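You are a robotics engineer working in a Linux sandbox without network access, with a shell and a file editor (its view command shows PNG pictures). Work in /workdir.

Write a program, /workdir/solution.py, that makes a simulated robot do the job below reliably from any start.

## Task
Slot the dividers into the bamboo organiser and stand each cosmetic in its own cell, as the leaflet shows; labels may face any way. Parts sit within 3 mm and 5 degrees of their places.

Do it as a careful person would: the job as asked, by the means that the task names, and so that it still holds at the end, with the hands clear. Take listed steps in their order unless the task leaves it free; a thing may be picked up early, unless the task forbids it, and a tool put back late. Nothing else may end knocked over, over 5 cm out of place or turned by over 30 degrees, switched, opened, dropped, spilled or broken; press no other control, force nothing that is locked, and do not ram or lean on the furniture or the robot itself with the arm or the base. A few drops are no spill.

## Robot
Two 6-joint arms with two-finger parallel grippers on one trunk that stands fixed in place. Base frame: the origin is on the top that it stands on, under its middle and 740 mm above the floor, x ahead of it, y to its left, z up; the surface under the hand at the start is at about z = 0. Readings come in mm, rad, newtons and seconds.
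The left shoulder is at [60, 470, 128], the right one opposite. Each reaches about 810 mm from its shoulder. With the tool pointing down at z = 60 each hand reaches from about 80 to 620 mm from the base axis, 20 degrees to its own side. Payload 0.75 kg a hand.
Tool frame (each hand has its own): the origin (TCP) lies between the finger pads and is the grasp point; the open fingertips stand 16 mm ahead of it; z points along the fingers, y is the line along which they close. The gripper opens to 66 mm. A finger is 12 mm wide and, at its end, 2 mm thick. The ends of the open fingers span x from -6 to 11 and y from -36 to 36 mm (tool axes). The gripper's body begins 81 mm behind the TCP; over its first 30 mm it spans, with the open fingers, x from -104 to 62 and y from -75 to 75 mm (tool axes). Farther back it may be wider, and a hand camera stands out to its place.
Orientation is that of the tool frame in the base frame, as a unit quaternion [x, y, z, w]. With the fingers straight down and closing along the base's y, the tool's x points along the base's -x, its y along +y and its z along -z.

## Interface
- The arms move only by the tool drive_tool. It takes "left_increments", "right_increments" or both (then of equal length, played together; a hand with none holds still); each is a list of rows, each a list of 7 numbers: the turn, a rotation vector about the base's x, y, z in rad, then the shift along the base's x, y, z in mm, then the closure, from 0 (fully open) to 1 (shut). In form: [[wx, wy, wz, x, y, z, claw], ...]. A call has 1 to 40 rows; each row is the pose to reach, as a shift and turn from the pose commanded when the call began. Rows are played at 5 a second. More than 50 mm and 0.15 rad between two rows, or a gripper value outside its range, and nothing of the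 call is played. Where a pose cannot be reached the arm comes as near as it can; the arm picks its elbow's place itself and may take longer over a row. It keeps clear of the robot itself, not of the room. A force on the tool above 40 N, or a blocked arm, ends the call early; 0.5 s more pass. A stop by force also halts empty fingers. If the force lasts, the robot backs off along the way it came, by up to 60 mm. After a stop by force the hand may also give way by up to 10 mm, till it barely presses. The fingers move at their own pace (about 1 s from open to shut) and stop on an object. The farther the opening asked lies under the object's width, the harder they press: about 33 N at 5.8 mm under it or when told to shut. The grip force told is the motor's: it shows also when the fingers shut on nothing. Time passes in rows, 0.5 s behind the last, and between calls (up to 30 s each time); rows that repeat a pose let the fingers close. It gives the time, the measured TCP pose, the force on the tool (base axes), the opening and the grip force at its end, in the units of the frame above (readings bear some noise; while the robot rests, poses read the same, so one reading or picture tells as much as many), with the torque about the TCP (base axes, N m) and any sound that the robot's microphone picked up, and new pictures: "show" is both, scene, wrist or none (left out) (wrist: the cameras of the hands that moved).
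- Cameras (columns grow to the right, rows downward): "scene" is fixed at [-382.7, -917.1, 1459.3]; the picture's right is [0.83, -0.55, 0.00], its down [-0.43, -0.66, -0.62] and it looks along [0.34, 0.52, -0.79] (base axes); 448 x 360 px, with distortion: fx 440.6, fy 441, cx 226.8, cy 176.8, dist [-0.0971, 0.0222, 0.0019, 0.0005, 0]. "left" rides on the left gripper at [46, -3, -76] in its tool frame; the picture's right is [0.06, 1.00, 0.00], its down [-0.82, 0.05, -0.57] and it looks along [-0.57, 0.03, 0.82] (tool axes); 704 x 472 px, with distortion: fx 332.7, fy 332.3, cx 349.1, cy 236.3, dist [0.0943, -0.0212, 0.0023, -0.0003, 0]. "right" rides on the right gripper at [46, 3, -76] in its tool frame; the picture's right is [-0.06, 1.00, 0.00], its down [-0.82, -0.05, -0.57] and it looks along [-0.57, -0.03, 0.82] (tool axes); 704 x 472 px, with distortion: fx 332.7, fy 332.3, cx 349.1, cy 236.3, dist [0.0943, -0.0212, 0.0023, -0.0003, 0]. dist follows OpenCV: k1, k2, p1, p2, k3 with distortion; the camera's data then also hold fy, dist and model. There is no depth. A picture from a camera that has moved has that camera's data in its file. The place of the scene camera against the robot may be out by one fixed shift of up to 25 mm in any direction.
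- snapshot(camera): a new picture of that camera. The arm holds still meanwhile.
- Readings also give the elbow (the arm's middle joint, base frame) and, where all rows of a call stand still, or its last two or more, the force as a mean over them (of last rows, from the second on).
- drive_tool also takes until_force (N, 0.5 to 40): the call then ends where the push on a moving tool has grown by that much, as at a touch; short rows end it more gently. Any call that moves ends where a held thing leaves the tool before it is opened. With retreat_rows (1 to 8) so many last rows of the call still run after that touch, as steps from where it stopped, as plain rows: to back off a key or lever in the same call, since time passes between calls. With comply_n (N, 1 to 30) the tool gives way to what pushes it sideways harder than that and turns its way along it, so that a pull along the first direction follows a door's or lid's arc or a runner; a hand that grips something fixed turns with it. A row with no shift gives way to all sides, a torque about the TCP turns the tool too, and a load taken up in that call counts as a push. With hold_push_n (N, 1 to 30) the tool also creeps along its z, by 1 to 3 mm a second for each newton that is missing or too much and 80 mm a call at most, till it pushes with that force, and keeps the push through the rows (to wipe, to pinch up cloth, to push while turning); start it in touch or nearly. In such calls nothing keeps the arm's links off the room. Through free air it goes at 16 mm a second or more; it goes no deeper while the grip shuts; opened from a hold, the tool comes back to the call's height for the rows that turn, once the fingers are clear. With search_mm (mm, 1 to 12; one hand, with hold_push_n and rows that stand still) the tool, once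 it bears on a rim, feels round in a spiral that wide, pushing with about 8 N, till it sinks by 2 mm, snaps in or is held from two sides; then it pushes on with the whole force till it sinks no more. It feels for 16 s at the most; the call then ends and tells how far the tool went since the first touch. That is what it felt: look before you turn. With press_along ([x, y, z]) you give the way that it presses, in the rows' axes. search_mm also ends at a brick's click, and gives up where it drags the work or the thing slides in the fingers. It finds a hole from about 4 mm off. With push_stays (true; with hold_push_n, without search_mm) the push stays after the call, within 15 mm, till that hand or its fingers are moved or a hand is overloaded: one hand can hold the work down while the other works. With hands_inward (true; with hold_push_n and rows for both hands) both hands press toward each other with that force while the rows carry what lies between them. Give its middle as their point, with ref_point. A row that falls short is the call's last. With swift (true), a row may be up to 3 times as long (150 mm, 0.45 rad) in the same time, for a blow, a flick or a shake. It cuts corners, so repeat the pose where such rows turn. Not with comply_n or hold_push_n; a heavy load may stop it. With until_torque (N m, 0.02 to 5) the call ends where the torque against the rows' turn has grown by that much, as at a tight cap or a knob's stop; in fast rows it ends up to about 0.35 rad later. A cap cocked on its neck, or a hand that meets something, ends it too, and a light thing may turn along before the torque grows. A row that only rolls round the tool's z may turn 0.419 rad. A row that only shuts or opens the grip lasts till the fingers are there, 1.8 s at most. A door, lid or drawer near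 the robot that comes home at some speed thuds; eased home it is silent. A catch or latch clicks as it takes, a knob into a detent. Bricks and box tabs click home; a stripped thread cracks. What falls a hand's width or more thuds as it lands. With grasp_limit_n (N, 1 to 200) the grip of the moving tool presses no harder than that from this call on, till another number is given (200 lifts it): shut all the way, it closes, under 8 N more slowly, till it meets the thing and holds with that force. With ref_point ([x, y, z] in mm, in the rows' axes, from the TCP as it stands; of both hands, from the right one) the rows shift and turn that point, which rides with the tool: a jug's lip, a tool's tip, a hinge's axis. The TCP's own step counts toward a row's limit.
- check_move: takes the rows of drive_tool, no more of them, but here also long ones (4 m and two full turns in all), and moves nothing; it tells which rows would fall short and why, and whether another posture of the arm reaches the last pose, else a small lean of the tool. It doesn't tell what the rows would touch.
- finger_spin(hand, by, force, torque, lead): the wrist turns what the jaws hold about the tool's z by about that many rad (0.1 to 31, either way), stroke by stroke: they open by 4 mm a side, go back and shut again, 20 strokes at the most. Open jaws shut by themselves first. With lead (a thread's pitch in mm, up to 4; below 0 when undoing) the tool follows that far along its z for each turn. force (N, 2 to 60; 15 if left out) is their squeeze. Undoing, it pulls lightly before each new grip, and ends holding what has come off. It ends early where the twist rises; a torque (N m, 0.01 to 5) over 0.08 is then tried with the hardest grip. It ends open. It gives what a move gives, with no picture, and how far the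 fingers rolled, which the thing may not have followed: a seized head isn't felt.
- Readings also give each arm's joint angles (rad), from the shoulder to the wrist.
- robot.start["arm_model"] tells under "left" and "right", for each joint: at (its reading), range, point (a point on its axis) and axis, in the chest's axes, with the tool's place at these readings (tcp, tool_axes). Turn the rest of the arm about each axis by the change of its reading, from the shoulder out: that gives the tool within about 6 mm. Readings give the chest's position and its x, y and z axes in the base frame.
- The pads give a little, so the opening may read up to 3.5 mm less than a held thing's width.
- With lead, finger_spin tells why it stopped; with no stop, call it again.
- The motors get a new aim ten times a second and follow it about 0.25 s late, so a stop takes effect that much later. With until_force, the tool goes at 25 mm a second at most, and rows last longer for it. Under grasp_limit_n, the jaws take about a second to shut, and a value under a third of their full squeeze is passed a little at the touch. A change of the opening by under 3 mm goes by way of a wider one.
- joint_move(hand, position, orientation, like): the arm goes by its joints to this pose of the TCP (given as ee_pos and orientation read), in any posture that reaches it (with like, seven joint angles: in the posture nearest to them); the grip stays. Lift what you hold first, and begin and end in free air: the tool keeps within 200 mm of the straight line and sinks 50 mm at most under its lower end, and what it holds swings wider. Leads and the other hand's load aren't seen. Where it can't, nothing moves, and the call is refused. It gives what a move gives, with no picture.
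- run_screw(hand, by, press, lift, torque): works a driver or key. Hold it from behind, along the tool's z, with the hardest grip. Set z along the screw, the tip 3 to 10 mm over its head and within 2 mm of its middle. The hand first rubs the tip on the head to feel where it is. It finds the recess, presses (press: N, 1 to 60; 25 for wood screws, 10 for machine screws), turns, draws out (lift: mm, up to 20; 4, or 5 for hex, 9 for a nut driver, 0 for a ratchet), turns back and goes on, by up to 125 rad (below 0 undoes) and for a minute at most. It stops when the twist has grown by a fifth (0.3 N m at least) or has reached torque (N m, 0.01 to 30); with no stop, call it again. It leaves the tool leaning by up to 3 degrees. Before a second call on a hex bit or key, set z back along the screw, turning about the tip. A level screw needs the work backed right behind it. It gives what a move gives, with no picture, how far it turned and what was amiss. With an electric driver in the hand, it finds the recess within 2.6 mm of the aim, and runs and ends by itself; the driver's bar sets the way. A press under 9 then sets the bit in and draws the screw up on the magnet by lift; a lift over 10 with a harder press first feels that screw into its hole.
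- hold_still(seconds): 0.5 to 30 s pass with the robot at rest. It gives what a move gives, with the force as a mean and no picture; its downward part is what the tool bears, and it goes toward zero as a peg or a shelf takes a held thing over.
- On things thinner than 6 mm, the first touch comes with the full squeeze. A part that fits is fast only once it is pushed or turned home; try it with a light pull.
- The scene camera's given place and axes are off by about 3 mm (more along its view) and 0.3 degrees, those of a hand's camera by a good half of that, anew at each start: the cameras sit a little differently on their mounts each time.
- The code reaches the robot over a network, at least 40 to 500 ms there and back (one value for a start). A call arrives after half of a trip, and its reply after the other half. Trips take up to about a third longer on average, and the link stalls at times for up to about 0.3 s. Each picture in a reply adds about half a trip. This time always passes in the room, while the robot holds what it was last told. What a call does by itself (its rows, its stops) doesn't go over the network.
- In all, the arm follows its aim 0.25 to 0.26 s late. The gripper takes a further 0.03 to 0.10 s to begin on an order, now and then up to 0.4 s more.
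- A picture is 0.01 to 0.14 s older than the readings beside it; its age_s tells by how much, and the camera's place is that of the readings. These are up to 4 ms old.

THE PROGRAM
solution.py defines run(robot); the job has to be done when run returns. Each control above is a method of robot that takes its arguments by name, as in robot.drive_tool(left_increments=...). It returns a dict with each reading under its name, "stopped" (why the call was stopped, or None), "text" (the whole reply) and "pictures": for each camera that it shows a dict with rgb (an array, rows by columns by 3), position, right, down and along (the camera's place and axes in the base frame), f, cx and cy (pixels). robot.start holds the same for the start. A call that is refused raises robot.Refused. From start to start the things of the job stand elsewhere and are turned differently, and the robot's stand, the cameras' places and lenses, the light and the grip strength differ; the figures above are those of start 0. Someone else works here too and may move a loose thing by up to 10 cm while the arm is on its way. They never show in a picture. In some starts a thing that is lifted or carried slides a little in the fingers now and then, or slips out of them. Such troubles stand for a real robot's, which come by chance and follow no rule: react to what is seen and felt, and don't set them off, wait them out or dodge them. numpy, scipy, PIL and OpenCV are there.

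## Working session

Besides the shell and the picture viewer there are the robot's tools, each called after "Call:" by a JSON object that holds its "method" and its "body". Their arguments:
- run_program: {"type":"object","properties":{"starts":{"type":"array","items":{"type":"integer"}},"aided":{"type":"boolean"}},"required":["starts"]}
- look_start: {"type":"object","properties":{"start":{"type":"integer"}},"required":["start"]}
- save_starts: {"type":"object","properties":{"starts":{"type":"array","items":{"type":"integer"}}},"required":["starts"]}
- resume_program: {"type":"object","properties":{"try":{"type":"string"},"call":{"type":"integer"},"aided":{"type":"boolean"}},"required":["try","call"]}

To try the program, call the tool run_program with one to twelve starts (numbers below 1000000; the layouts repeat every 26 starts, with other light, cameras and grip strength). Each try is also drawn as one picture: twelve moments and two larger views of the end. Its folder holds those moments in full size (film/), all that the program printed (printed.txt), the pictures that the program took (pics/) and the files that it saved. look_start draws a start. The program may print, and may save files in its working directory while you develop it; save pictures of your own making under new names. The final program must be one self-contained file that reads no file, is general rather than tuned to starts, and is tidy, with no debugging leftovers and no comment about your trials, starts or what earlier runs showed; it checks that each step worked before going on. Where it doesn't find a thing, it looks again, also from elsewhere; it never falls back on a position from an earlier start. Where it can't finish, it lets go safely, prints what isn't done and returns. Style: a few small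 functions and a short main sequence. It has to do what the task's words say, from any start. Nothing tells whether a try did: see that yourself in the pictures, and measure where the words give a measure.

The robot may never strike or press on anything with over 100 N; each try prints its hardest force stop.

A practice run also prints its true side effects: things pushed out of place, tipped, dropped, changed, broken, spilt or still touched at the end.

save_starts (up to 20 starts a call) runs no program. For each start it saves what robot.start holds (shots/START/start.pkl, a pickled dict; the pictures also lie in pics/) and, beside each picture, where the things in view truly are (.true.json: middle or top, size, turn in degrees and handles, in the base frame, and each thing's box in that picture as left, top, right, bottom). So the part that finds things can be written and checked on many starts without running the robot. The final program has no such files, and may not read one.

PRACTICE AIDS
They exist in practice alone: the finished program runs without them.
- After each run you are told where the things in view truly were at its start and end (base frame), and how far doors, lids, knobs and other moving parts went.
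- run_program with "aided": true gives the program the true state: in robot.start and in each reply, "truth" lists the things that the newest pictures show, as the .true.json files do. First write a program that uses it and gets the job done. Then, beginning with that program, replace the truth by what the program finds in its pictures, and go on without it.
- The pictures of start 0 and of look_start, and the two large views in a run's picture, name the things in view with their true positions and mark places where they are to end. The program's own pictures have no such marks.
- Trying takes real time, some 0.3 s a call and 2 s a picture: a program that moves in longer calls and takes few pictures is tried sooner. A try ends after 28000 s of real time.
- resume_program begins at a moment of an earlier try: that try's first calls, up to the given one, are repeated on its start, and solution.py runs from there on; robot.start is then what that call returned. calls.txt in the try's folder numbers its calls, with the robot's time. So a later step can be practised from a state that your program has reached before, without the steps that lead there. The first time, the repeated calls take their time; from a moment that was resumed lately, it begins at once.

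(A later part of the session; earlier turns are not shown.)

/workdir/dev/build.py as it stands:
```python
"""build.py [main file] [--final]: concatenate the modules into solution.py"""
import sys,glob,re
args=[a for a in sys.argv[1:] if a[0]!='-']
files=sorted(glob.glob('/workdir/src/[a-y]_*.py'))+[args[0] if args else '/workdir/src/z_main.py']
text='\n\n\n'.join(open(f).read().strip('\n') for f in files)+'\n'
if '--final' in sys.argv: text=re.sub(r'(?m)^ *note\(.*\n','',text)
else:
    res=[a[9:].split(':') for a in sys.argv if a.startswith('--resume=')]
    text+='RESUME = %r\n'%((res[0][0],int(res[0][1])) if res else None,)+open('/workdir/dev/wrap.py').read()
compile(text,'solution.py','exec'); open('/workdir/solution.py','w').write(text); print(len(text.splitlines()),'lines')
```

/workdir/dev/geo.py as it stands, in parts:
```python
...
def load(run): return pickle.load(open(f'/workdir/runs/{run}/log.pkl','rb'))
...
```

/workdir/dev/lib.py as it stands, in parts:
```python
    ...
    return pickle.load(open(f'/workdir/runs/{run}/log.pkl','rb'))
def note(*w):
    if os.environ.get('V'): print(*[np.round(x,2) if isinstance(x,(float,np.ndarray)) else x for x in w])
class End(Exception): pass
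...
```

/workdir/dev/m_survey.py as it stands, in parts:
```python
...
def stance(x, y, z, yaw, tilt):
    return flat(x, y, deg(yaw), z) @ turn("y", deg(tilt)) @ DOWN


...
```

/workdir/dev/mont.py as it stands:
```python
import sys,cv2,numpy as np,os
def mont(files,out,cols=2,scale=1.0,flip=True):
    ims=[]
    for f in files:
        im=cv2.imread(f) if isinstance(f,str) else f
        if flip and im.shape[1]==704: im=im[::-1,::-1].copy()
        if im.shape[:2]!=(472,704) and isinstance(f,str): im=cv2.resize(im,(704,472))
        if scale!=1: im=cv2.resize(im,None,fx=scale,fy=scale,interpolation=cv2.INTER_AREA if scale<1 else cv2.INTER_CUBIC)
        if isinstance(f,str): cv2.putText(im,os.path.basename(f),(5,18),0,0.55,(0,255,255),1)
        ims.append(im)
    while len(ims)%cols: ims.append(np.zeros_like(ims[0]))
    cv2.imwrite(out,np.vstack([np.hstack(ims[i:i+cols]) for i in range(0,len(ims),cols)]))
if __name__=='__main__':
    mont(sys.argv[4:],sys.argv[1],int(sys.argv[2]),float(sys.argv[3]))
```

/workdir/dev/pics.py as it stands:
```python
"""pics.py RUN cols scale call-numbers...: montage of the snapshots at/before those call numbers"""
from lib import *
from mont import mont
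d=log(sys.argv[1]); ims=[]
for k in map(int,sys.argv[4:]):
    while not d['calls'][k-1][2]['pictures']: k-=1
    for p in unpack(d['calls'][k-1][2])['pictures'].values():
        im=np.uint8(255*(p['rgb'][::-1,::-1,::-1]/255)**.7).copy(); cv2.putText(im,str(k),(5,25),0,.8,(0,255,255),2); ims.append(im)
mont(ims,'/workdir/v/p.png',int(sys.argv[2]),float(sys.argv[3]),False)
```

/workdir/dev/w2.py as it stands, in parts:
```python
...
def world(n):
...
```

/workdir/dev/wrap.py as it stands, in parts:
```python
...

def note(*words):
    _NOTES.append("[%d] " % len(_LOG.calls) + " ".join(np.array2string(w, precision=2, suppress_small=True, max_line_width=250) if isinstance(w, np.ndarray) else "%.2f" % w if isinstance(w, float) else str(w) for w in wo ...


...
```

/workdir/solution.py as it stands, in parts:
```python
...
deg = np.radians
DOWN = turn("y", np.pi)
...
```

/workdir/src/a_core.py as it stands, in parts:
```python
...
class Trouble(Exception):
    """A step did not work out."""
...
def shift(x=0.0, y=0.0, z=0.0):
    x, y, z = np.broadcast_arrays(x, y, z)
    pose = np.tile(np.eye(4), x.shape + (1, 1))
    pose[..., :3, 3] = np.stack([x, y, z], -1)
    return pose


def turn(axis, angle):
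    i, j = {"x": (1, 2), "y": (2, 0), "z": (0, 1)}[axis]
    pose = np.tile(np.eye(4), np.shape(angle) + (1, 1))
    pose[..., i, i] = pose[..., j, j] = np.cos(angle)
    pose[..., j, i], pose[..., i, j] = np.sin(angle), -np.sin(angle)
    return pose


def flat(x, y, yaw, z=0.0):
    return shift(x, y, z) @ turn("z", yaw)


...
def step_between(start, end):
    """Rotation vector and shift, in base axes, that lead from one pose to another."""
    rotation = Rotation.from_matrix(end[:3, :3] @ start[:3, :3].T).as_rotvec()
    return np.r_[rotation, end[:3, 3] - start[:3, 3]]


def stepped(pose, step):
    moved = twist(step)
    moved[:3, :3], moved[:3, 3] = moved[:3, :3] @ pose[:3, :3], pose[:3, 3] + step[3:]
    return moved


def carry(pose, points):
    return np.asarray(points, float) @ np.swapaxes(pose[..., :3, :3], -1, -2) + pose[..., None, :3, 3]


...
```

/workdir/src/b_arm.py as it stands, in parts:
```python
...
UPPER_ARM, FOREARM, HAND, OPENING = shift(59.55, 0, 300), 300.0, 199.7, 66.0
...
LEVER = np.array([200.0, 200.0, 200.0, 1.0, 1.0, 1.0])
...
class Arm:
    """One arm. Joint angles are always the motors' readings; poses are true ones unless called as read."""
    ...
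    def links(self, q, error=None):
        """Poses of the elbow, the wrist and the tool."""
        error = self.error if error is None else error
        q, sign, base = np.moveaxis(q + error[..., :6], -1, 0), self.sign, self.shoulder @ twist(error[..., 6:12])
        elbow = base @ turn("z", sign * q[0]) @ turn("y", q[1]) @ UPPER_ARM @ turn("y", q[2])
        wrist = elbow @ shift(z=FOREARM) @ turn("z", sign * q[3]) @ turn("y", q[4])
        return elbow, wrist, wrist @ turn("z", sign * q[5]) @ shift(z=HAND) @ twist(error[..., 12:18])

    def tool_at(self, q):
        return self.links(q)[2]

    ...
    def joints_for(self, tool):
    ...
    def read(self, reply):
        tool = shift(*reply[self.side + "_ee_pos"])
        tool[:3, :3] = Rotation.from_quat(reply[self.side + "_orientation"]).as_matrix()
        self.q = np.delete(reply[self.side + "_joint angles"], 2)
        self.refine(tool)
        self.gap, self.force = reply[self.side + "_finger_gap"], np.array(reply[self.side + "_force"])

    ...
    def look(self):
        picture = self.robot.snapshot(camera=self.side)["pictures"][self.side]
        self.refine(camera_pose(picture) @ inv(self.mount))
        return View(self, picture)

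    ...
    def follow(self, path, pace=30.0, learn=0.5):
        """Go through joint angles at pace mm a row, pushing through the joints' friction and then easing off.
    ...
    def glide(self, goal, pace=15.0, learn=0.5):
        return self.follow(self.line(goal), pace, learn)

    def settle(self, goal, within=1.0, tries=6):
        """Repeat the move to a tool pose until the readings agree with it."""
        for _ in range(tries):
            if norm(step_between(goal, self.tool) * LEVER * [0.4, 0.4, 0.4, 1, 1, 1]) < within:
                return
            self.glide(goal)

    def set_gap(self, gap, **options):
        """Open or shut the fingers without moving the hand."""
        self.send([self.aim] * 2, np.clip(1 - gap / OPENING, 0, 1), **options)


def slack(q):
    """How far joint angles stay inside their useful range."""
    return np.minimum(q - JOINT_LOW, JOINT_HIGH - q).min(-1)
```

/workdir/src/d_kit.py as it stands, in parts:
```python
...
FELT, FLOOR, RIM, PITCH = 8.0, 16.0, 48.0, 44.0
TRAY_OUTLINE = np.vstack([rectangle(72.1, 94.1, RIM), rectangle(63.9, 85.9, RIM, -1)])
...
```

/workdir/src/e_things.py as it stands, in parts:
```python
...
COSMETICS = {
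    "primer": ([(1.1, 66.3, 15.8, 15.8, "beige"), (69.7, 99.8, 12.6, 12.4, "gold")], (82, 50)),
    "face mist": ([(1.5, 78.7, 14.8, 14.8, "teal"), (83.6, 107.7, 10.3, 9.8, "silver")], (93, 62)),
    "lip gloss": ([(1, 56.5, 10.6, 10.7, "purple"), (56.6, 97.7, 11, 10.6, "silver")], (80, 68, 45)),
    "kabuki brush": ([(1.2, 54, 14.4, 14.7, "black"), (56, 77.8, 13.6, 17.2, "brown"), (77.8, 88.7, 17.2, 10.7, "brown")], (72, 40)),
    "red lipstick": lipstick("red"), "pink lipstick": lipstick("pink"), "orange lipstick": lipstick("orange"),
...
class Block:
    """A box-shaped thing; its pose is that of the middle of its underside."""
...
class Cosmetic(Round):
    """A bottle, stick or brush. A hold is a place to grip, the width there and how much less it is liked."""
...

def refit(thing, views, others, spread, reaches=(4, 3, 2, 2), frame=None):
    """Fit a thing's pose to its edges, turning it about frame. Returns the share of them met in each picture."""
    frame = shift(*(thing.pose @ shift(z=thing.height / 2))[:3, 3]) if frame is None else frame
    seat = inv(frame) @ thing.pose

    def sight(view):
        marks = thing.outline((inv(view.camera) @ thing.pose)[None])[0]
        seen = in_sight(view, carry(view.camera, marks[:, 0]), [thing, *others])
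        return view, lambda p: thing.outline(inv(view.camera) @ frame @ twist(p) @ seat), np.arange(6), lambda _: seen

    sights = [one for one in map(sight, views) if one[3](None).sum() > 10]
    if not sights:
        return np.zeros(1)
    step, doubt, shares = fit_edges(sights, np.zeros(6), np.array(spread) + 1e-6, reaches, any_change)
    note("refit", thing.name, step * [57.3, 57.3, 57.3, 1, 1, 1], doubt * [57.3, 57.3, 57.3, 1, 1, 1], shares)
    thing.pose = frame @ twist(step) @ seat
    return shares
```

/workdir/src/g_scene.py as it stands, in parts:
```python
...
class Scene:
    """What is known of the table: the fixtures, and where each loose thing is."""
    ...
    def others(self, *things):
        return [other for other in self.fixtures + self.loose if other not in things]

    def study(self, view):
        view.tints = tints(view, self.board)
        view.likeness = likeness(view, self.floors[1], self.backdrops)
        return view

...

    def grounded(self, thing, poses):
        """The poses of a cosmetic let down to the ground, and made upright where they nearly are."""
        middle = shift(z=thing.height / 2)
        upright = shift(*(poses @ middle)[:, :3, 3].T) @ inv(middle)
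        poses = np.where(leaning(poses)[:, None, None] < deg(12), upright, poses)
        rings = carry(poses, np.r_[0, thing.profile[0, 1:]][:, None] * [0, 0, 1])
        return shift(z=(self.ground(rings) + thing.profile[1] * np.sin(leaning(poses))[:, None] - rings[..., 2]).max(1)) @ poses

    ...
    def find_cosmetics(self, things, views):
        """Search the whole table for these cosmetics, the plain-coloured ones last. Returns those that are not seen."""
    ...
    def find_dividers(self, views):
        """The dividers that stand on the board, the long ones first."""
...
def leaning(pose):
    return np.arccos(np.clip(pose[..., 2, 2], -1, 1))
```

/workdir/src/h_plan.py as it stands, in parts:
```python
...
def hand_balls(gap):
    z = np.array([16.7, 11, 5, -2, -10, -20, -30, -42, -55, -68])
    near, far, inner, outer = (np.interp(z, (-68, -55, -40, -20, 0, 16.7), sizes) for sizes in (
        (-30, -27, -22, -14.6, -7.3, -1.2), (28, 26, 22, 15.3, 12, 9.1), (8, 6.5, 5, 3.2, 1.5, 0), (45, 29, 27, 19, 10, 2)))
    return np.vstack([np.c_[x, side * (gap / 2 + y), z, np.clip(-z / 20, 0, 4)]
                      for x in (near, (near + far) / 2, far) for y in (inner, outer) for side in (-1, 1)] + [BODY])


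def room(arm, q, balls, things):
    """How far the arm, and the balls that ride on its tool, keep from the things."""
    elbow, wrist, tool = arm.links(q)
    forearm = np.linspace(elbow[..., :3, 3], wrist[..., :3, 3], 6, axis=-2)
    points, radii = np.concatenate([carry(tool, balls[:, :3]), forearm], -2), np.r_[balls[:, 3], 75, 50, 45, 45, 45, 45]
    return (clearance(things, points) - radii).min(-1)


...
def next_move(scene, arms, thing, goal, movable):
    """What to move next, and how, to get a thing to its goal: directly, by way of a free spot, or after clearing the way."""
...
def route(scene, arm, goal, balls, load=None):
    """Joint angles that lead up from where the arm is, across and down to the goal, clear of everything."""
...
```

View /workdir/v/p.png

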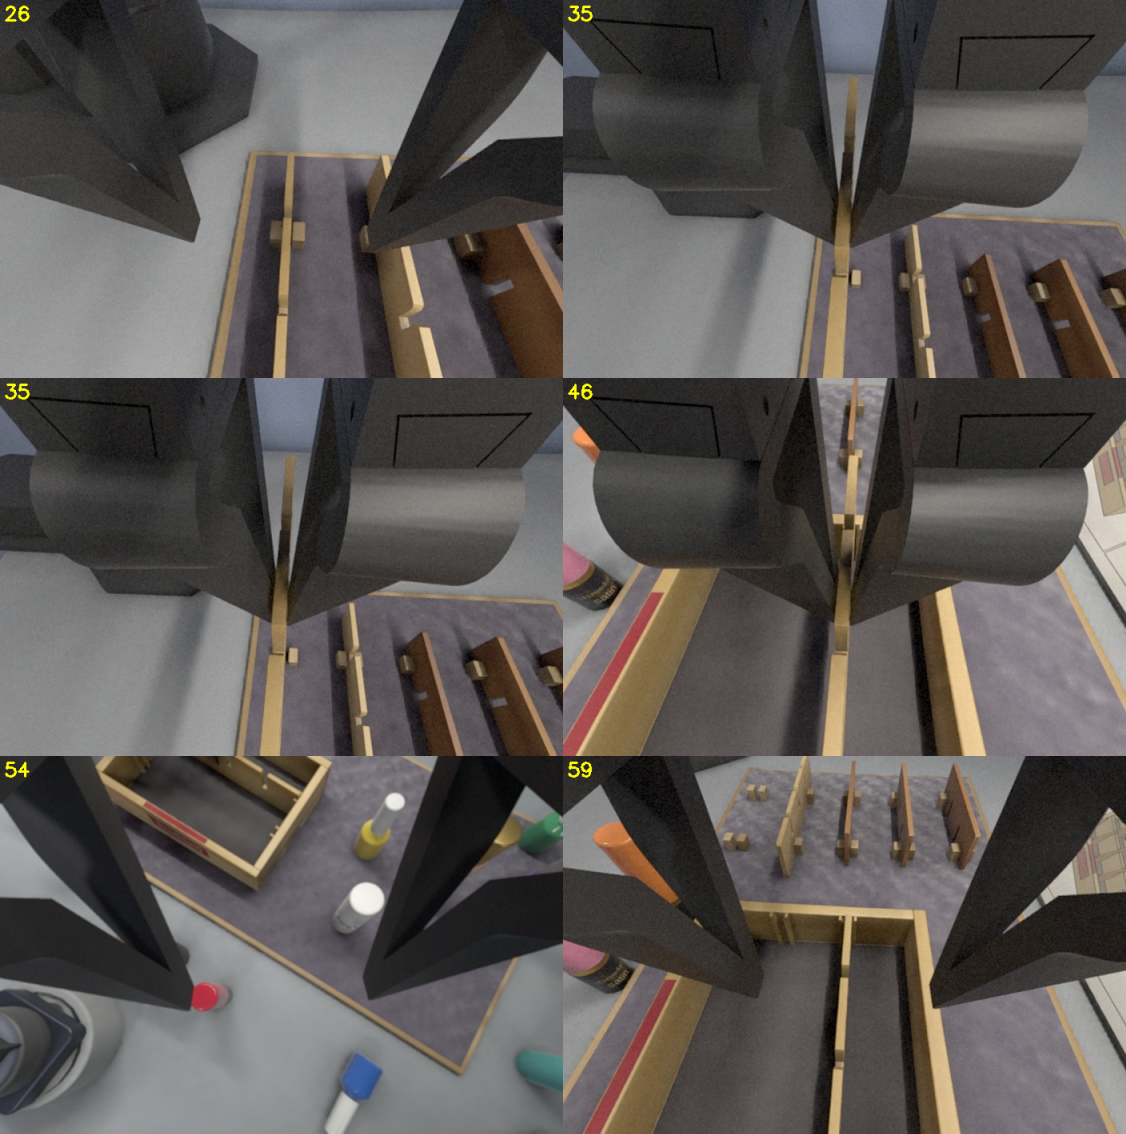

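```bash
cd /workdir/dev && export OMP_NUM_THREADS=1 OPENBLAS_NUM_THREADS=1 && cat > w3.py <<'E'
from w2 import *
arms,S,D,C=world(5)
a=arms[0]
for p in [(330,400,280),(330,340,280),(380,360,280),(400,380,280),(360,340,300),(420,400,300)]:
    q=a.joints_for(stance(*p,0,0)); print(p,room(a,q,hand_balls(66),S.others()),slack(q),a.links(q)[0][:3,3],[(o.name,round(float(room(a,q,hand_balls(66),[o])))) for o in S.fixtures if room(a,q,hand_balls(66),[o])<60])
SURVEY={}
exec(open('m_survey.py').read())
for a in arms:
  for s in SURVEY[a.side]:
    q=a.joints_for(stance(*s)); print(s,round(float(slack(q)),2),[(o.name,round(float(room(a,q,hand_balls(66),[o])))) for o in S.fixtures if room(a,q,hand_balls(66),[o])<40])
E
python w3.py
```

```text
(330, 400, 280) -1.384789493497749 0.4040950901884235 [ 43.09 474.38 433.35] [('wall', -1)]
(330, 340, 280) 4.385158142383375 0.4057237173140382 [ 62.88 468.61 433.84] [('wall', 4)]
(380, 360, 280) 16.774781494345007 0.3958236444067289 [100.07 456.23 430.9 ] [('wall', 17)]
(400, 380, 280) 17.35109312275887 0.3882641299702976 [114.22 455.65 428.67] [('wall', 17)]
(360, 340, 300) 16.806153344559164 0.3311514379634002 [ 91.86 456.19 431.88] [('wall', 17)]
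(420, 400, 300) 17.584342480108717 0.3046463501793051 [135.01 455.42 424.15] [('wall', 18)]
(130, 140, 260, -30, 10) 0.34 []
(150, 90, 230, -105, 0) 0.53 [('trunk', 36)]
(120, 185, 230, -15, 0) 0.57 [('wall', -6)]
(180, 150, 250, 55, 0) 0.5 []
(470, 300, 220, -105, 0) 0.49 []
(420, 280, 260, -165, 10) 0.56 []
(430, 80, 280, 180, 25) 0.34 []
(130, -170, 240, 30, 10) 0.42 []
(140, -150, 220, 90, 5) 0.51 []
(100, -210, 220, -30, 0) 0.6 []
(440, -110, 280, -90, 15) 0.14 []
(390, -70, 230, -45, 5) 0.15 []
(150, -340, 270, 45, 10) 0.22 []
(460, -410, 230, 75, 0) 0.51 []
(430, -340, 280, 120, 10) 0.39 []
(350, -400, 230, 150, 5) 0.61 []
```

```bash
cd /workdir/dev && export OMP_NUM_THREADS=1 OPENBLAS_NUM_THREADS=1 && cat > w3.py <<'E'
from w2 import *
arms,S,D,C=world(5)
a=arms[0]
for s in [(120,185,230,-15,0),(120,170,230,-15,0),(120,160,230,-15,0),(125,165,240,-15,0),(120,150,230,-10,0)]:
    q=a.joints_for(stance(*s)); print(s,round(float(slack(q)),2),[(o.name,round(float(room(a,q,hand_balls(66),[o])))) for o in S.fixtures if room(a,q,hand_balls(66),[o])<60])
exec(open('m_survey.py').read())
SURVEY['left'][2]=(120,160,230,-15,0)
for a in arms:
  way=[a.joints_for(stance(*s)) for s in [(390,-370*a.sign,280,0,0)]+SURVEY[a.side]+[(390,-370*a.sign,280,0,0)]]
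  for p,q in zip(way,way[1:]):
    Q=np.linspace(p,q,30); print(a.side,round(float(a.tool_at(Q)[:,2,3].min())),[(o.name,round(float(room(a,Q,hand_balls(66),[o]).min()))) for o in S.fixtures if room(a,Q,hand_balls(66),[o]).min()<40])
E
python w3.py
```

```text
(120, 185, 230, -15, 0) 0.57 [('wall', -6)]
(120, 170, 230, -15, 0) 0.57 [('wall', 9)]
(120, 160, 230, -15, 0) 0.57 [('wall', 18)]
(125, 165, 240, -15, 0) 0.54 [('wall', 15)]
(120, 150, 230, -10, 0) 0.57 [('wall', 28), ('trunk', 56)]
left 260 [('wall', 17)]
left 230 [('trunk', 36)]
left 230 [('wall', 18), ('trunk', 36)]
left 230 [('wall', 18)]
left 220 []
left 220 []
left 260 []
left 280 [('wall', 17)]
right 240 []
right 220 []
right 220 []
right 220 []
right 230 []
right 230 []
right 230 []
right 230 []
right 230 []
right 230 []
```

```bash
cd /workdir && cat > src/i_handle.py <<'E'
# ---------------------------------------------------------------- handling

def travel(scene, arm, tool, gap=None, load=None):
    """Take the hand up, across and down to a pose; with a gap, the fingers go to it once they are up."""
    balls = hand_balls(gap or arm.gap)
    if load:
        balls = np.vstack([balls, np.c_[carry(inv(arm.tool) @ load.pose, load.shell), np.zeros(len(load.shell))]])
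    way = route(scene, arm, arm.joints_for(tool), balls, load)
    if gap and abs(gap - arm.gap) > 1:
        arm.follow([way.pop(0)], 30, 0)
        arm.closure = 1 - gap / OPENING
    arm.follow(way, 30, 0)


def park(scene, arm):
    rest = stance(390, -370 * arm.sign, 280, 0, 0)
    if norm(step_between(rest, arm.tool) * LEVER) > 40:
        travel(scene, arm, rest, OPENING)


def holding(move):
    return move.arm.closure == 1 and max(move.width - 6, 1.5) < move.arm.gap < move.width + 3


def take(scene, thing, move):
    """Look at a thing from close by, grip it and lift it. Returns its pose in the tool's frame."""
    arm, grip = move.arm, move.spin @ move.grip
    travel(scene, arm, thing.pose @ grip @ shift(z=-STAND_OFF), move.width + 2 * PLAY)
    if not scene.confirm(thing, [arm.look()]):
        raise Trouble(f"the {thing.name} is not where it was")
    arm.glide(thing.pose @ grip, 10)
    arm.settle(thing.pose @ grip, 1.5)
    seen = scene.confirm(thing, [arm.look()])
    arm.set_gap(0)
    note("gripped", thing.name, seen, arm.gap, move.width, step_between(thing.pose @ grip, arm.tool) * SHOW, arm.force)
    if not holding(move):
        raise Trouble(f"the fingers missed the {thing.name}")
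    nominal = inv(move.grip)
    held = stepped(nominal, step_between(nominal, inv(arm.tool) @ thing.pose @ move.spin) * [0, 1, 0, 1, 0, 1])
    arm.glide(move.lift @ arm.tool, 9, 0)
    thing.pose = arm.tool @ held
    return held


def fit_in_hand(scene, thing, held, view):
    """How a thing now sits in the fingers, in which it may have slid or turned."""
    found = []
    for angle, across, along in product(deg([0, -7, 7]), (0, -3, 3), (0, 4)):
        thing.pose = view.tool @ shift(across, 0, along) @ BITE @ turn("y", angle) @ inv(BITE) @ held
        share = refit(thing, [view], [], (0.01, 0.06, 0.01, 2, 0.5, 2), (9, 6, 4, 3, 2), view.tool @ BITE, quiet=True)[0]
        found.append((share - 0.02 * (abs(angle) / deg(7) + abs(across) / 3 + along / 4), inv(view.tool) @ thing.pose))
    share, seen = max(found, key=lambda one: one[0])
    note("in hand", thing.name, share, found[0][0], step_between(held, seen) * SHOW)
    held = seen if share > 0.4 else held
    thing.pose = view.tool @ held
    return held


def lower(scene, thing, move, held, goal):
    """Bring a held thing over its goal, check how it sits in the fingers, and let it down."""
    arm = move.arm
    travel(scene, arm, shift(z=LIFT) @ goal @ inv(held), load=thing)
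    if not holding(move):
        raise Trouble(f"the {thing.name} has slipped out")
    view = arm.look()
    held = fit_in_hand(scene, thing, held, view)
    tool = scene.drift(view) @ goal @ inv(held)
    heights = (40, 34, 28, 18, 0, -4) if isinstance(thing, Divider) else (40, 7, -2)
    for height in heights:
        arm.glide(shift(z=height) @ tool, 4 if isinstance(thing, Divider) else 7, 0.5 * (height in (40, 7)))
        if height in (40, 7):
            arm.settle(shift(z=height) @ tool, 0.8 if isinstance(thing, Divider) else 1.0 if height == 7 else 3)
        note("down", height, step_between(tool, arm.tool) * SHOW, arm.force)
        thing.pose = arm.tool @ held
        if arm.tool[2, 3] - tool[2, 3] > max(height, 0) + 4:
            raise Trouble(f"the {thing.name} does not go down")


def let_go(arm, gap):
    arm.set_gap(gap)
    arm.glide(arm.tool @ shift(z=-STAND_OFF), 9, 0)


def perform(scene, thing, move):
    """Take a thing to the goal of a move and see where it has ended up."""
    arm, origin = move.arm, thing.pose @ move.spin
    held = take(scene, thing, move)
    for goal in move.goal, move.goal, move.goal, origin:
        try:
            lower(scene, thing, move, held, goal)
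            break
        except Trouble as trouble:
            note("lower failed", trouble)
            if not holding(move):
                raise
            arm.glide(shift(z=np.clip(goal[2, 3] + LIFT - (arm.tool @ held)[2, 3], 0, LIFT)) @ arm.tool, 9, 0)
            thing.pose = arm.tool @ held
    let_go(arm, move.width + PLAY + 2)
    thing.pose, view = goal, arm.look()
    if not scene.confirm(thing, [view]):
        raise Trouble(f"the {thing.name} has not stayed where it was put")
    thing.pose = inv(scene.drift(view)) @ thing.pose
    note("placed", thing.name, step_between(goal, thing.pose) * SHOW)
E
cat > src/z_main.py <<'E'
# ---------------------------------------------------------------- the job

# Where each hand's camera looks over the table from: x, y, z, yaw and tilt.
SURVEY = {
    "left": [(130, 140, 260, -30, 10), (150, 90, 230, -105, 0), (120, 160, 230, -15, 0), (180, 150, 250, 55, 0),
             (470, 300, 220, -105, 0), (420, 280, 260, -165, 10), (430, 80, 280, 180, 25)],
    "right": [(130, -170, 240, 30, 10), (140, -150, 220, 90, 5), (100, -210, 220, -30, 0), (440, -110, 280, -90, 15),
              (390, -70, 230, -45, 5), (150, -340, 270, 45, 10), (460, -410, 230, 75, 0), (430, -340, 280, 120, 10), (350, -400, 230, 150, 5)]}


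def survey(arms):
    """Pictures of the whole table. Both hands have to be up, and end parked."""
    views = []
    for arm, places in (arms[1], []), (arms[0], SURVEY["left"]), (arms[1], SURVEY["right"]):
        for place in places:
            arm.follow([arm.joints_for(stance(*place))], 35, 0)
            views.append(arm.look())
        arm.follow([arm.joints_for(stance(390, -370 * arm.sign, 280, 0, 0))], 35, 0)
    return views


def goals_for(scene, dividers, cosmetics):
    """Where the leaflet wants each thing, in its order."""
    slots = [flat(x, 0, deg(90), FLOOR) for x in (PITCH / 2, -PITCH / 2)] + [flat(0, y, 0, FLOOR) for y in (-PITCH, 0, PITCH)]
    cells = [shift(PITCH * (1 - k // 4), PITCH * (1.5 - k % 4), FLOOR) for k in range(len(cosmetics))]
    return {thing: scene.tray @ place for thing, place in zip(dividers + cosmetics, slots + cells)}


def misplaced(thing, goal):
    """How far a thing's middle is from its place; a tilt counts by what it adds at the ends."""
    middle = shift(z=thing.height / 2)
    return norm((thing.pose @ middle - goal @ middle)[:3, 3]) + 40 * leaning(thing.pose)


def take_stock(scene, arms):
    """Look over the table again and find whatever is no longer where it was."""
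    for arm in arms:
        if arm.closure == 1:
            let_go(arm, arm.gap + PLAY + 2)
        park(scene, arm)
    views = [scene.study(view) for view in survey(arms)]
    gone = [thing for thing in scene.loose if not scene.confirm(thing, views)]
    note("gone", [thing.name for thing in gone])
    if any(isinstance(thing, Divider) for thing in gone):
        raise SystemError("divider gone")
    if gone and (missing := scene.find_cosmetics(gone, views)):
        raise SystemError(str([thing.name for thing in missing]))


def run(robot):
    arms = [Arm(robot, side) for side in ("left", "right")]
    views = survey(arms)
    scene = Scene(arms, views)
    views = [scene.study(view) for view in views]
    dividers, cosmetics = scene.find_dividers(views), [Cosmetic(name) for name in COSMETICS]
    scene.loose, scene.stands = list(dividers), [Block("stand", thing.pose, (110, 20, 12)) for thing in dividers]
    missing = scene.find_cosmetics(cosmetics, views)
    note("missing", [thing.name for thing in missing])
    goals, troubles = goals_for(scene, dividers, cosmetics), 0
    for _ in range(32):
        todo = [thing for thing in goals if misplaced(thing, goals[thing]) > 2.2]
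        if not todo:
            break
        try:
            thing, move = next_move(scene, arms, todo[0], goals[todo[0]], [one for one in todo if one in cosmetics])
            note("MOVE", thing.name, move.arm.side, move.score, thing.pose[:3, 3], move.goal[:3, 3], np.degrees(leaning(np.array([thing.pose, thing.pose @ move.spin @ move.grip @ DOWN, move.goal @ move.grip @ DOWN]))))
            park(scene, arms[move.arm is arms[0]])
            perform(scene, thing, move)
        except Trouble as trouble:
            print("Trouble:", trouble)
            note("TROUBLE", trouble)
            troubles += 1
            if troubles > 3:
                break
            take_stock(scene, arms)
    take_stock(scene, arms)
    note("final", np.array([misplaced(thing, goals[thing]) for thing in goals]))
E
python - <<'E'
import re
p='/workdir/src/g_scene.py'; s=open(p).read()
s=s.replace('''    def grounded(self, thing, poses):''','''    def drift(self, view):
        """How the organiser seems displaced in a picture, by what the calibration misses in that posture."""
        rim = Block("rim", self.tray, (0, 0, 2 * RIM), TRAY_OUTLINE)
        refit(rim, [view], self.others(), (0.003, 0.003, 0.003, 1.5, 1.5, 1), (6, 4, 3, 2))
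        return rim.pose @ inv(self.tray)

    def confirm(self, thing, views):
        """Whether the pictures show a thing where it is thought to be; if so, its pose is refined."""
        known, sway = thing.pose, 0.03 * (leaning(thing.pose) > 0.01 or isinstance(thing, Divider))
        if refit(thing, views, self.others(thing), (sway, sway, sway, 2.5, 2.5, 0.5 + 30 * sway), (8, 6, 4, 3, 2)).mean() < 0.4:
            thing.pose = known
        return thing.pose is not known

    def grounded(self, thing, poses):''')
open(p,'w').write(s)
p='/workdir/src/e_things.py'; s=open(p).read()
s=s.replace("frame=None):","frame=None, quiet=False):").replace('''    note("refit", thing.name, step * [57.3, 57.3, 57.3, 1, 1, 1], doubt * [57.3, 57.3, 57.3, 1, 1, 1], shares)''','''    note("refit", thing.name, step * SHOW, doubt * SHOW, shares, skip=quiet)''')
open(p,'w').write(s)
p='/workdir/dev/wrap.py'; s=open(p).read()
s=s.replace("def note(*words):\n","SHOW = np.array([57.3, 57.3, 57.3, 1, 1, 1])\n\n\ndef note(*words, skip=False):\n    if skip: return\n")
open(p,'w').write(s)
p='/workdir/dev/lib.py'; s=open(p).read()
s=s.replace("def note(*w):\n    if os.environ.get('V'):","SHOW=np.array([57.3,57.3,57.3,1,1,1])\ndef note(*w,skip=False):\n    if os.environ.get('V') and not skip:")
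open(p,'w').write(s)
E
python dev/build.py
```

```text
1209 lines
```

Call:
{"method": "run_program", "body": {"starts": [3,0,5]}}

```text
start 3: the program ran to its end; ended at 383 s after 145 calls; force stops 0; side effects: none; picture: runs/012_start3/film.png
truly, at the start (base frame, mm): long divider middle [253.0, 313.0, 26.0], turned -90.0 degrees; long divider middle [307.0, 313.0, 26.0], turned -90.0 degrees; short divider middle [361.0, 313.0, 26.0], turned -90.0 degrees; short divider middle [415.0, 313.0, 26.0], turned -90.0 degrees; short divider middle [469.0, 313.0, 26.0], turned -90.0 degrees; primer bottle middle [465.0, 116.0, 58.0], turned -138.0 degrees; face mist middle [221.0, -313.0, 54.0], turned -44.0 degrees; lip gloss middle [397.0, -247.0, 57.0], turned -90.0 degrees; kabuki brush middle [479.0, -313.0, 46.0], turned 121.0 degrees; red lipstick middle [117.0, -218.0, 38.0], turned -98.0 degrees; pink lipstick middle [412.0, -314.0, 38.0], turned -87.0 degrees; orange lipstick middle [400.0, -186.0, 46.0], turned 49.0 degrees; blush stick middle [430.0, -96.0, 43.0], turned -34.0 degrees; blue nail varnish middle [268.0, -192.0, 45.0], turned -5.0 degrees; green nail varnish middle [125.0, -156.0, 37.0], turned -68.0 degrees; yellow nail varnish middle [494.0, -29.0, 45.0], turned 45.0 degrees
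truly, at the end (base frame, mm): long divider middle [221.0, 314.0, 13.0], turned -82.0 degrees; long divider middle [307.0, 313.0, 26.0], turned -90.0 degrees; short divider middle [361.0, 313.0, 26.0], turned -90.0 degrees; short divider middle [415.0, 313.0, 26.0], turned -90.0 degrees; short divider middle [469.0, 313.0, 26.0], turned -90.0 degrees; primer bottle middle [465.0, 116.0, 58.0], turned -138.0 degrees; face mist middle [221.0, -313.0, 54.0], turned -44.0 degrees; lip gloss middle [397.0, -247.0, 57.0], turned -90.0 degrees; kabuki brush middle [479.0, -313.0, 46.0], turned 121.0 degrees; red lipstick middle [117.0, -218.0, 38.0], turned -98.0 degrees; pink lipstick middle [412.0, -314.0, 38.0], turned -87.0 degrees; orange lipstick middle [400.0, -186.0, 46.0], turned 49.0 degrees; blush stick middle [430.0, -96.0, 43.0], turned -34.0 degrees; blue nail varnish middle [268.0, -192.0, 45.0], turned -5.0 degrees; green nail varnish middle [125.0, -156.0, 37.0], turned -68.0 degrees; yellow nail varnish middle [494.0, -29.0, 45.0], turned 45.0 degrees
Trouble: the long divider has not stayed where it was put
Traceback (most recent call last):
  File "solution.py", line 1138, in run
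    perform(scene, thing, move)
    ~~~~~~~^^^^^^^^^^^^^^^^^^^^
  File "solution.py", line 1066, in perform
    raise Trouble(f"the {thing.name} has not stayed where it was put")
<run_path>.Trouble: the long divider has not stayed where it was put

During handling of the above exception, another exception occurred:

Traceback (most recent call last):
  File "solution.py", line 1202, in run
    _run(_LOG)
    ~~~~^^^^^^
  File "solution.py", line 1145, in run
    take_stock(scene, arms)
    ~~~~~~~~~~^^^^^^^^^^^^^
  File "solution.py", line 1115, in take_stock
    raise SystemError("divider gone")
SystemError: divider gone

calls 145 pics 39 cpu 14 real 431

start 0: the program ran to its end; ended at 590 s after 270 calls; force stops 0; side effects: none; picture: runs/012_start0/film.png
truly, at the start (base frame, mm): long divider middle [203.0, 263.0, 26.0], turned -90.0 degrees; long divider middle [257.0, 263.0, 26.0], turned -90.0 degrees; short divider middle [311.0, 263.0, 26.0], turned -90.0 degrees; short divider middle [365.0, 263.0, 26.0], turned -90.0 degrees; short divider middle [419.0, 263.0, 26.0], turned -90.0 degrees; primer bottle middle [329.0, -229.0, 58.0], turned 86.0 degrees; face mist middle [216.0, -402.0, 54.0], turned 23.0 degrees; lip gloss middle [347.0, -297.0, 57.0], turned -90.0 degrees; kabuki brush middle [116.0, -39.0, 46.0], turned -19.0 degrees; red lipstick middle [108.0, -104.0, 38.0], turned 119.0 degrees; pink lipstick middle [157.0, 74.0, 38.0], turned 67.0 degrees; orange lipstick middle [188.0, 123.0, 46.0], turned -39.0 degrees; blush stick middle [247.0, -174.0, 43.0], turned -34.0 degrees; blue nail varnish middle [97.0, -261.0, 14.0], turned -93.0 degrees; green nail varnish middle [432.0, -302.0, 45.0], turned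 120.0 degrees; yellow nail varnish middle [333.0, -151.0, 45.0], turned 14.0 degrees
truly, at the end (base frame, mm): long divider middle [317.0, 17.0, 34.0], turned -90.0 degrees; long divider middle [236.0, 268.0, 22.0], turned -97.0 degrees; short divider middle [311.0, 263.0, 26.0], turned -90.0 degrees; short divider middle [365.0, 263.0, 26.0], turned -90.0 degrees; short divider middle [419.0, 263.0, 26.0], turned -90.0 degrees; primer bottle middle [329.0, -229.0, 58.0], turned 86.0 degrees; face mist middle [216.0, -402.0, 54.0], turned 23.0 degrees; lip gloss middle [347.0, -297.0, 57.0], turned -90.0 degrees; kabuki brush middle [116.0, -39.0, 46.0], turned -19.0 degrees; red lipstick middle [108.0, -104.0, 38.0], turned 119.0 degrees; pink lipstick middle [157.0, 74.0, 38.0], turned 67.0 degrees; orange lipstick middle [188.0, 123.0, 46.0], turned -39.0 degrees; blush stick middle [247.0, -174.0, 43.0], turned -34.0 degrees; blue nail varnish middle [97.0, -261.0, 14.0], turned -93.0 degrees; green nail varnish middle [432.0, -302.0, 45.0], turned 120.0 degrees; yellow nail varnish middle [333.0, -151.0, 45.0], turned 14.0 degrees
Trouble: the long divider has not stayed where it was put
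Traceback (most recent call last):
  File "solution.py", line 1138, in run
    perform(scene, thing, move)
    ~~~~~~~^^^^^^^^^^^^^^^^^^^^
  File "solution.py", line 1066, in perform
    raise Trouble(f"the {thing.name} has not stayed where it was put")
<run_path>.Trouble: the long divider has not stayed where it was put

During handling of the above exception, another exception occurred:

Traceback (most recent call last):
  File "solution.py", line 1202, in run
    _run(_LOG)
    ~~~~^^^^^^
  File "solution.py", line 1145, in run
    take_stock(scene, arms)
    ~~~~~~~~~~^^^^^^^^^^^^^
  File "solution.py", line 1115, in take_stock
    raise SystemError("divider gone")
SystemError: divider gone

calls 270 pics 59 cpu 21 real 901

start 5: the program ran to its end; ended at 354 s after 137 calls; force stops 0; side effects: none; picture: runs/012_start5/film.png
truly, at the start (base frame, mm): long divider middle [203.0, 213.0, 26.0], turned -90.0 degrees; long divider middle [257.0, 213.0, 26.0], turned -90.0 degrees; short divider middle [311.0, 213.0, 26.0], turned -90.0 degrees; short divider middle [365.0, 213.0, 26.0], turned -90.0 degrees; short divider middle [419.0, 213.0, 26.0], turned -90.0 degrees; primer bottle middle [442.0, -336.0, 58.0], turned -132.0 degrees; face mist middle [405.0, -158.0, 62.0], turned -117.0 degrees; lip gloss middle [347.0, -347.0, 57.0], turned -90.0 degrees; kabuki brush middle [116.0, 12.0, 46.0], turned 14.0 degrees; red lipstick middle [285.0, -349.0, 46.0], turned 45.0 degrees; pink lipstick middle [231.0, -452.0, 38.0], turned 140.0 degrees; orange lipstick middle [177.0, -412.0, 38.0], turned 174.0 degrees; blush stick middle [224.0, -245.0, 43.0], turned 121.0 degrees; blue nail varnish middle [288.0, -421.0, 37.0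], turned 76.0 degrees; green nail varnish middle [292.0, -180.0, 45.0], turned 2.0 degrees; yellow nail varnish middle [406.0, -74.0, 45.0], turned -173.0 degrees
truly, at the end (base frame, mm): long divider middle [172.0, 208.0, 13.0], turned -84.0 degrees; long divider middle [257.0, 213.0, 26.0], turned -90.0 degrees; short divider middle [311.0, 213.0, 26.0], turned -90.0 degrees; short divider middle [365.0, 213.0, 26.0], turned -90.0 degrees; short divider middle [419.0, 213.0, 26.0], turned -90.0 degrees; primer bottle middle [442.0, -336.0, 58.0], turned -132.0 degrees; face mist middle [405.0, -158.0, 62.0], turned -117.0 degrees; lip gloss middle [347.0, -347.0, 57.0], turned -90.0 degrees; kabuki brush middle [116.0, 12.0, 46.0], turned 14.0 degrees; red lipstick middle [285.0, -349.0, 46.0], turned 45.0 degrees; pink lipstick middle [231.0, -452.0, 38.0], turned 140.0 degrees; orange lipstick middle [177.0, -412.0, 38.0], turned 174.0 degrees; blush stick middle [224.0, -245.0, 43.0], turned 121.0 degrees; blue nail varnish middle [288.0, -421.0, 37.0], turned 76.0 degrees; green nail varnish middle [292.0, -180.0, 45.0], turned 2.0 degrees; yellow nail varnish middle [406.0, -74.0, 45.0], turned -173.0 degrees
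Trouble: the long divider has not stayed where it was put
Traceback (most recent call last):
  File "solution.py", line 1138, in run
    perform(scene, thing, move)
    ~~~~~~~^^^^^^^^^^^^^^^^^^^^
  File "solution.py", line 1066, in perform
    raise Trouble(f"the {thing.name} has not stayed where it was put")
<run_path>.Trouble: the long divider has not stayed where it was put

During handling of the above exception, another exception occurred:

Traceback (most recent call last):
  File "solution.py", line 1202, in run
    _run(_LOG)
    ~~~~^^^^^^
  File "solution.py", line 1145, in run
    take_stock(scene, arms)
    ~~~~~~~~~~^^^^^^^^^^^^^
  File "solution.py", line 1115, in take_stock
    raise SystemError("divider gone")
SystemError: divider gone

calls 137 pics 39 cpu 15 real 400
```

```bash
cd /workdir && sed -n '/MOVE/,/TROUBLE/p' runs/012_start3/notes.txt | cut -c1-200 | head -70
```

```text
[36] MOVE long divider left 42.45 [253.46 314.75   8.  ] [368.75  70.16  16.  ] [0. 0. 0.]
[36] route 22 0 [392.7  374.43 280.41] [253.36 339.75 240.  ]
[39] refit long divider [-0.53  0.43  0.12 -0.31  0.07  0.48] [0.97 0.16 0.07 0.07 0.84 1.18] [0.94]
[47] refit long divider [-0.51  0.02  0.13  0.08 -1.12  1.14] [0.75 0.13 0.05 0.04 0.67 1.04] [0.87]
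[48] gripped long divider True 3.40 4 [ 0.68  0.11 -0.03 -0.1   1.61 -1.73] [1.7 0.  0.2]
[49] route 22 0 [251.52 340.85 240.  ] [393.9   86.82 240.  ]
[52] in hand long divider 0.90 0.90 [-0.48 -0.19 -0.15 -0.78  0.22  1.17]
[52] refit rim [-0.01 -0.04 -0.02 -0.22 -0.39 -0.42] [0.15 0.17 0.12 0.13 0.53 0.12] [0.69]
[59] down 40 [ 0.3   0.25 -0.07 -1.1   1.31 38.47] [-3.5  4.8 -2.3]
[60] down 34 [ 0.15  0.08  0.14  0.39  0.16 35.39] [ 3.4 -5.1 -0.9]
[61] down 28 [-0.18 -0.08  0.13  1.26 -1.6  30.4 ] [ 5.7 -8.1  1.7]
[62] down 18 [-0.11 -0.16  0.06  0.43  0.61 20.01] [-3.2  5.6 -2.9]
[63] down 0 [-1.   -0.75  0.11  1.31 -1.12 18.79] [-0.1  0.8 15.4]
[63] lower failed the long divider does not go down
[64] route 22 0 [395.07  85.95 240.  ] [393.9   86.82 240.  ]
[66] in hand long divider 0.81 0.73 [-0.57 -8.52 -0.22 -3.81  0.35  2.95]
[66] refit rim [ 0.   -0.04  0.01 -0.08 -0.07 -0.58] [0.15 0.17 0.12 0.12 0.55 0.12] [0.68]
[73] down 40 [ 0.28  0.07  0.05 -0.49  1.11 40.06] [-4.4  7.3 -3.5]
[74] down 34 [-0.45 -0.19 -0.07  0.98 -2.16 35.85] [ 3.8 -4.4  0.1]
[75] down 28 [-0.45 -0.21  0.09  0.94 -1.8  32.95] [-3.7  7.4  0.2]
[75] lower failed the long divider does not go down
[76] route 22 0 [370.38  89.48 240.  ] [393.9   86.82 240.  ]
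[78] in hand long divider 0.86 0.82 [-0.52 -8.8  -0.14 -4.27  0.27  3.55]
[78] refit rim [-0.01 -0.04 -0.   -0.21 -0.41 -0.64] [0.15 0.17 0.12 0.13 0.49 0.12] [0.71]
[85] down 40 [ 0.08 -0.    0.    0.35  0.37 40.6 ] [ 0.1  0.7 -1.8]
[86] down 34 [-0.31 -0.36 -0.14  0.83 -1.06 37.21] [ 2.4 -2.   0. ]
[87] down 28 [-0.23 -0.27 -0.07  0.45 -0.26 31.6 ] [ 1.1 -1.3 -0.7]
[88] down 18 [-0.38 -0.43 -0.14  0.61 -0.4  24.26] [ 0.2 -0.4  0.8]
[88] lower failed the long divider does not go down
[89] route 22 0 [369.02  93.2  240.  ] [253.35 341.4  240.  ]
[92] in hand long divider 0.89 0.75 [ -0.32 -12.47  -0.12  -4.86   0.11   3.46]
[99] down 40 [ 0.01  0.04  0.48  0.08  0.28 40.85] [-1.   0.5 -2.2]
[100] down 34 [ 0.06 -0.4  -0.1   2.37 -0.84 34.62] [ 5.6 -1.3 -0.8]
[101] down 28 [ 0.    0.13 -0.25  1.51 -1.3  27.01] [ 3.3 -1.3 -3.1]
[102] down 18 [ 0.02 -0.19  0.01  1.92 -0.93 17.34] [ 4.5  0.6 -0.5]
[103] down 0 [-0.67 -1.   -0.14  3.82 -3.44  5.08] [-0.2 -0.7 13.3]
[103] lower failed the long divider does not go down
[107] refit long divider [ 0.14 -0.41 -0.13  0.5  -1.3   0.03] [1.71 0.6  0.35 0.29 1.5  1.4 ] [0.11]
[107] TROUBLE the long divider has not stayed where it was put
```

```bash
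cd /workdir && sed -n '/MOVE/,/lower failed/p' runs/012_start5/notes.txt | cut -c1-200 | head -20; echo; sed -n '/MOVE/,$p' runs/012_start0/notes.txt | grep -v route | cut -c1-150 | head -42; cd dev; export OMP_NUM_THREADS=1 OPENBLAS_NUM_THREADS=1; python pics.py 012_start3 2 0.75 39 47 52 66
```

```text
[36] MOVE long divider left 42.45 [201.99 213.45   8.  ] [317.73 -30.89  16.  ] [0. 0. 0.]
[36] route 14 0 [390.14 373.97 279.57] [202.15 188.45 240.  ]
[39] refit long divider [-1.02  0.42  0.04  0.17  2.63  0.62] [0.91 0.15 0.06 0.05 0.57 1.13] [0.95]
[42] refit long divider [-1.54  0.63 -0.02 -0.28  3.83 -0.19] [0.65 0.3  0.04 0.08 0.53 0.88] [0.92]
[43] gripped long divider True 3.10 4 [ 1.65 -0.74  0.05 -0.16 -4.45 -1.39] [-1.4  5.  -0.8]
[44] route 22 0 [251.77 190.48 240.  ] [342.54  41.79 240.  ]
[47] in hand long divider 0.84 0.79 [-0.17 -8.37 -0.07 -3.84 -0.1   9.51]
[47] refit rim [-0.01 -0.03 -0.02 -0.6  -0.15  0.18] [0.13 0.17 0.1  0.11 0.42 0.11] [0.78]
[54] down 40 [-0.07 -0.18 -0.1  -0.28 -0.54 40.77] [ 2.2 -3.3  0.8]
[55] down 34 [-0.34 -0.28 -0.05  0.34 -1.36 36.91] [ 4.2 -5.7  0.9]
[56] down 28 [-0.13 -0.04 -0.   -0.16 -0.97 30.29] [-0.7  2.5 -1.7]
[57] down 18 [-0.36 -0.24  0.04 -0.69 -1.38 24.8 ] [-1.8  4.1  2.8]
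[57] lower failed the long divider does not go down

[36] MOVE long divider left 42.45 [203.14 261.8    8.  ] [317.03  16.15  16.  ] [0. 0. 0.]
[39] refit long divider [ 0.14 -0.03 -0.02  0.36 -1.74  0.44] [0.92 0.15 0.06 0.05 0.7  1.15] [0.96]
[43] refit long divider [ 0.09  0.21  0.08 -0.22 -2.25  0.95] [0.67 0.13 0.05 0.04 0.71 0.9 ] [0.9]
[44] gripped long divider True 3.00 4 [-0.49 -0.38  0.12  0.67  1.13 -0.91] [-0.6 -1.6  3.6]
[47] in hand long divider 0.84 0.84 [-0.35  2.63 -0.29  0.68 -0.04 -3.41]
[47] refit rim [-0.03 -0.   -0.01 -0.81  0.08 -0.2 ] [0.14 0.17 0.12 0.12 0.49 0.12] [0.89]
[49] down 40 [ 0.09  0.25 -0.07  0.26 -0.22 39.86] [0.7 0.  0.6]
[50] down 34 [-0.35 -0.24  0.07  1.38 -0.4  35.01] [ 3.2 -6.6  0.9]
[51] down 28 [-0.4  -0.55  0.05  0.93 -1.1  31.94] [ 2.5 -4.6  4.4]
[52] down 18 [-0.63 -0.44  0.05  0.69 -1.78 23.05] [ 1.1 -1.   3.2]
[52] lower failed the long divider does not go down
[55] in hand long divider 0.86 0.86 [-0.4  -3.89 -0.35 -2.44  0.03  0.41]
[55] refit rim [-0.   -0.   -0.03 -0.69  0.17 -0.27] [0.14 0.17 0.12 0.12 0.49 0.12] [0.89]
[58] down 40 [ 0.02 -0.08  0.02  0.34  0.29 39.43] [ 3.3 -6.1 -0.2]
[59] down 34 [ 0.12  0.   -0.06  0.05 -0.01 35.36] [ 0.3 -1.3 -0.6]
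[60] down 28 [-0.03  0.02  0.01 -0.76  0.95 30.09] [ 0.9 -0.6  1.5]
[61] down 18 [-0.33 -0.11  0.16  0.06 -0.09 22.21] [-0.4  0.3  2.3]
[61] lower failed the long divider does not go down
[64] in hand long divider 0.82 0.81 [ -0.45 -10.37  -0.38  -4.3    0.09   2.79]
[64] refit rim [-0.05  0.    0.   -0.76  0.11 -0.26] [0.15 0.17 0.12 0.12 0.43 0.14] [0.9]
[70] down 40 [-0.03 -0.02  0.09  0.61  0.15 40.3 ] [ 0.   1.1 -1.7]
[71] down 34 [-0.16 -0.19 -0.05  1.28 -0.53 35.34] [1.5 1.  0.9]
[72] down 28 [-0.24 -0.22  0.09  0.52 -0.15 29.33] [ 0.1 -0.3  0.7]
[73] down 18 [-0.55 -0.22 -0.17  0.98 -1.64 22.87] [ 2.3 -4.4  1.9]
[73] lower failed the long divider does not go down
[76] in hand long divider 0.85 0.71 [ -0.39 -13.73  -0.48  -3.9    0.03   3.56]
[83] down 40 [-0.44 -0.22 -0.36 -0.8  -1.02 41.92] [-2.6  0.5  1.2]
[84] down 34 [ 0.28  0.04  0.08  1.01 -0.34 33.32] [ 3.6 -2.  -3. ]
[85] down 28 [ 0.2   0.13 -0.03  1.31 -1.29 27.14] [ 3.5 -2.5 -0.5]
[86] down 18 [ 0.07  0.13 -0.05  1.26 -1.34 17.48] [ 2.9 -3.9 -0.8]
[87] down 0 [-0.32 -0.15 -0.03  1.82 -1.13  1.98] [ 3.7 -0.8  6.2]
[88] down -4 [-0.57 -0.38  0.12  2.07 -2.44  0.42] [-5.3  8.6 18.3]
[91] refit long divider [ 0.79 -0.16 -0.4   0.68  0.11  0.81] [1.02 0.14 0.06 0.05 0.43 1.14] [0.94]
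[91] placed long divider [ 0.79 -0.16 -0.4   0.73  0.36  0.81]
[91] MOVE long divider left 42.34 [203.87 262.16   8.81] [317.03  16.15  16.  ] [0.81 0.81 0.  ]
[94] refit long divider [-1.59  0.48  0.15  0.15  1.45  0.3 ] [0.99 0.18 0.08 0.07 0.93 1.21] [0.9]
[96] refit long divider [-0.74  0.01  0.12 -0.04 -0.88  1.33] [0.72 0.14 0.06 0.04 0.76 1.  ] [0.9]
[97] gripped long divider True 3.00 4 [ 0.69  0.07 -0.17  0.27 -0.58 -0.93] [ 1.8 -3.   0.7]
[100] in hand long divider 0.87 0.87 [-0.46 -4.41 -0.32 -1.87 -0.    3.11]
[100] refit rim [ 0.06  0.02  0.12 -0.65 -0.21 -0.37] [0.15 0.17 0.12 0.12 0.45 0.16] [0.79]
[103] down 40 [-0.08  0.07  0.1   0.41  0.39 39.68] [ 2.4 -2.6 -0.5]
[104] down 34 [-0.07 -0.27  0.02  1.12  0.83 35.01] [-0.3  0.9  0. ]
```

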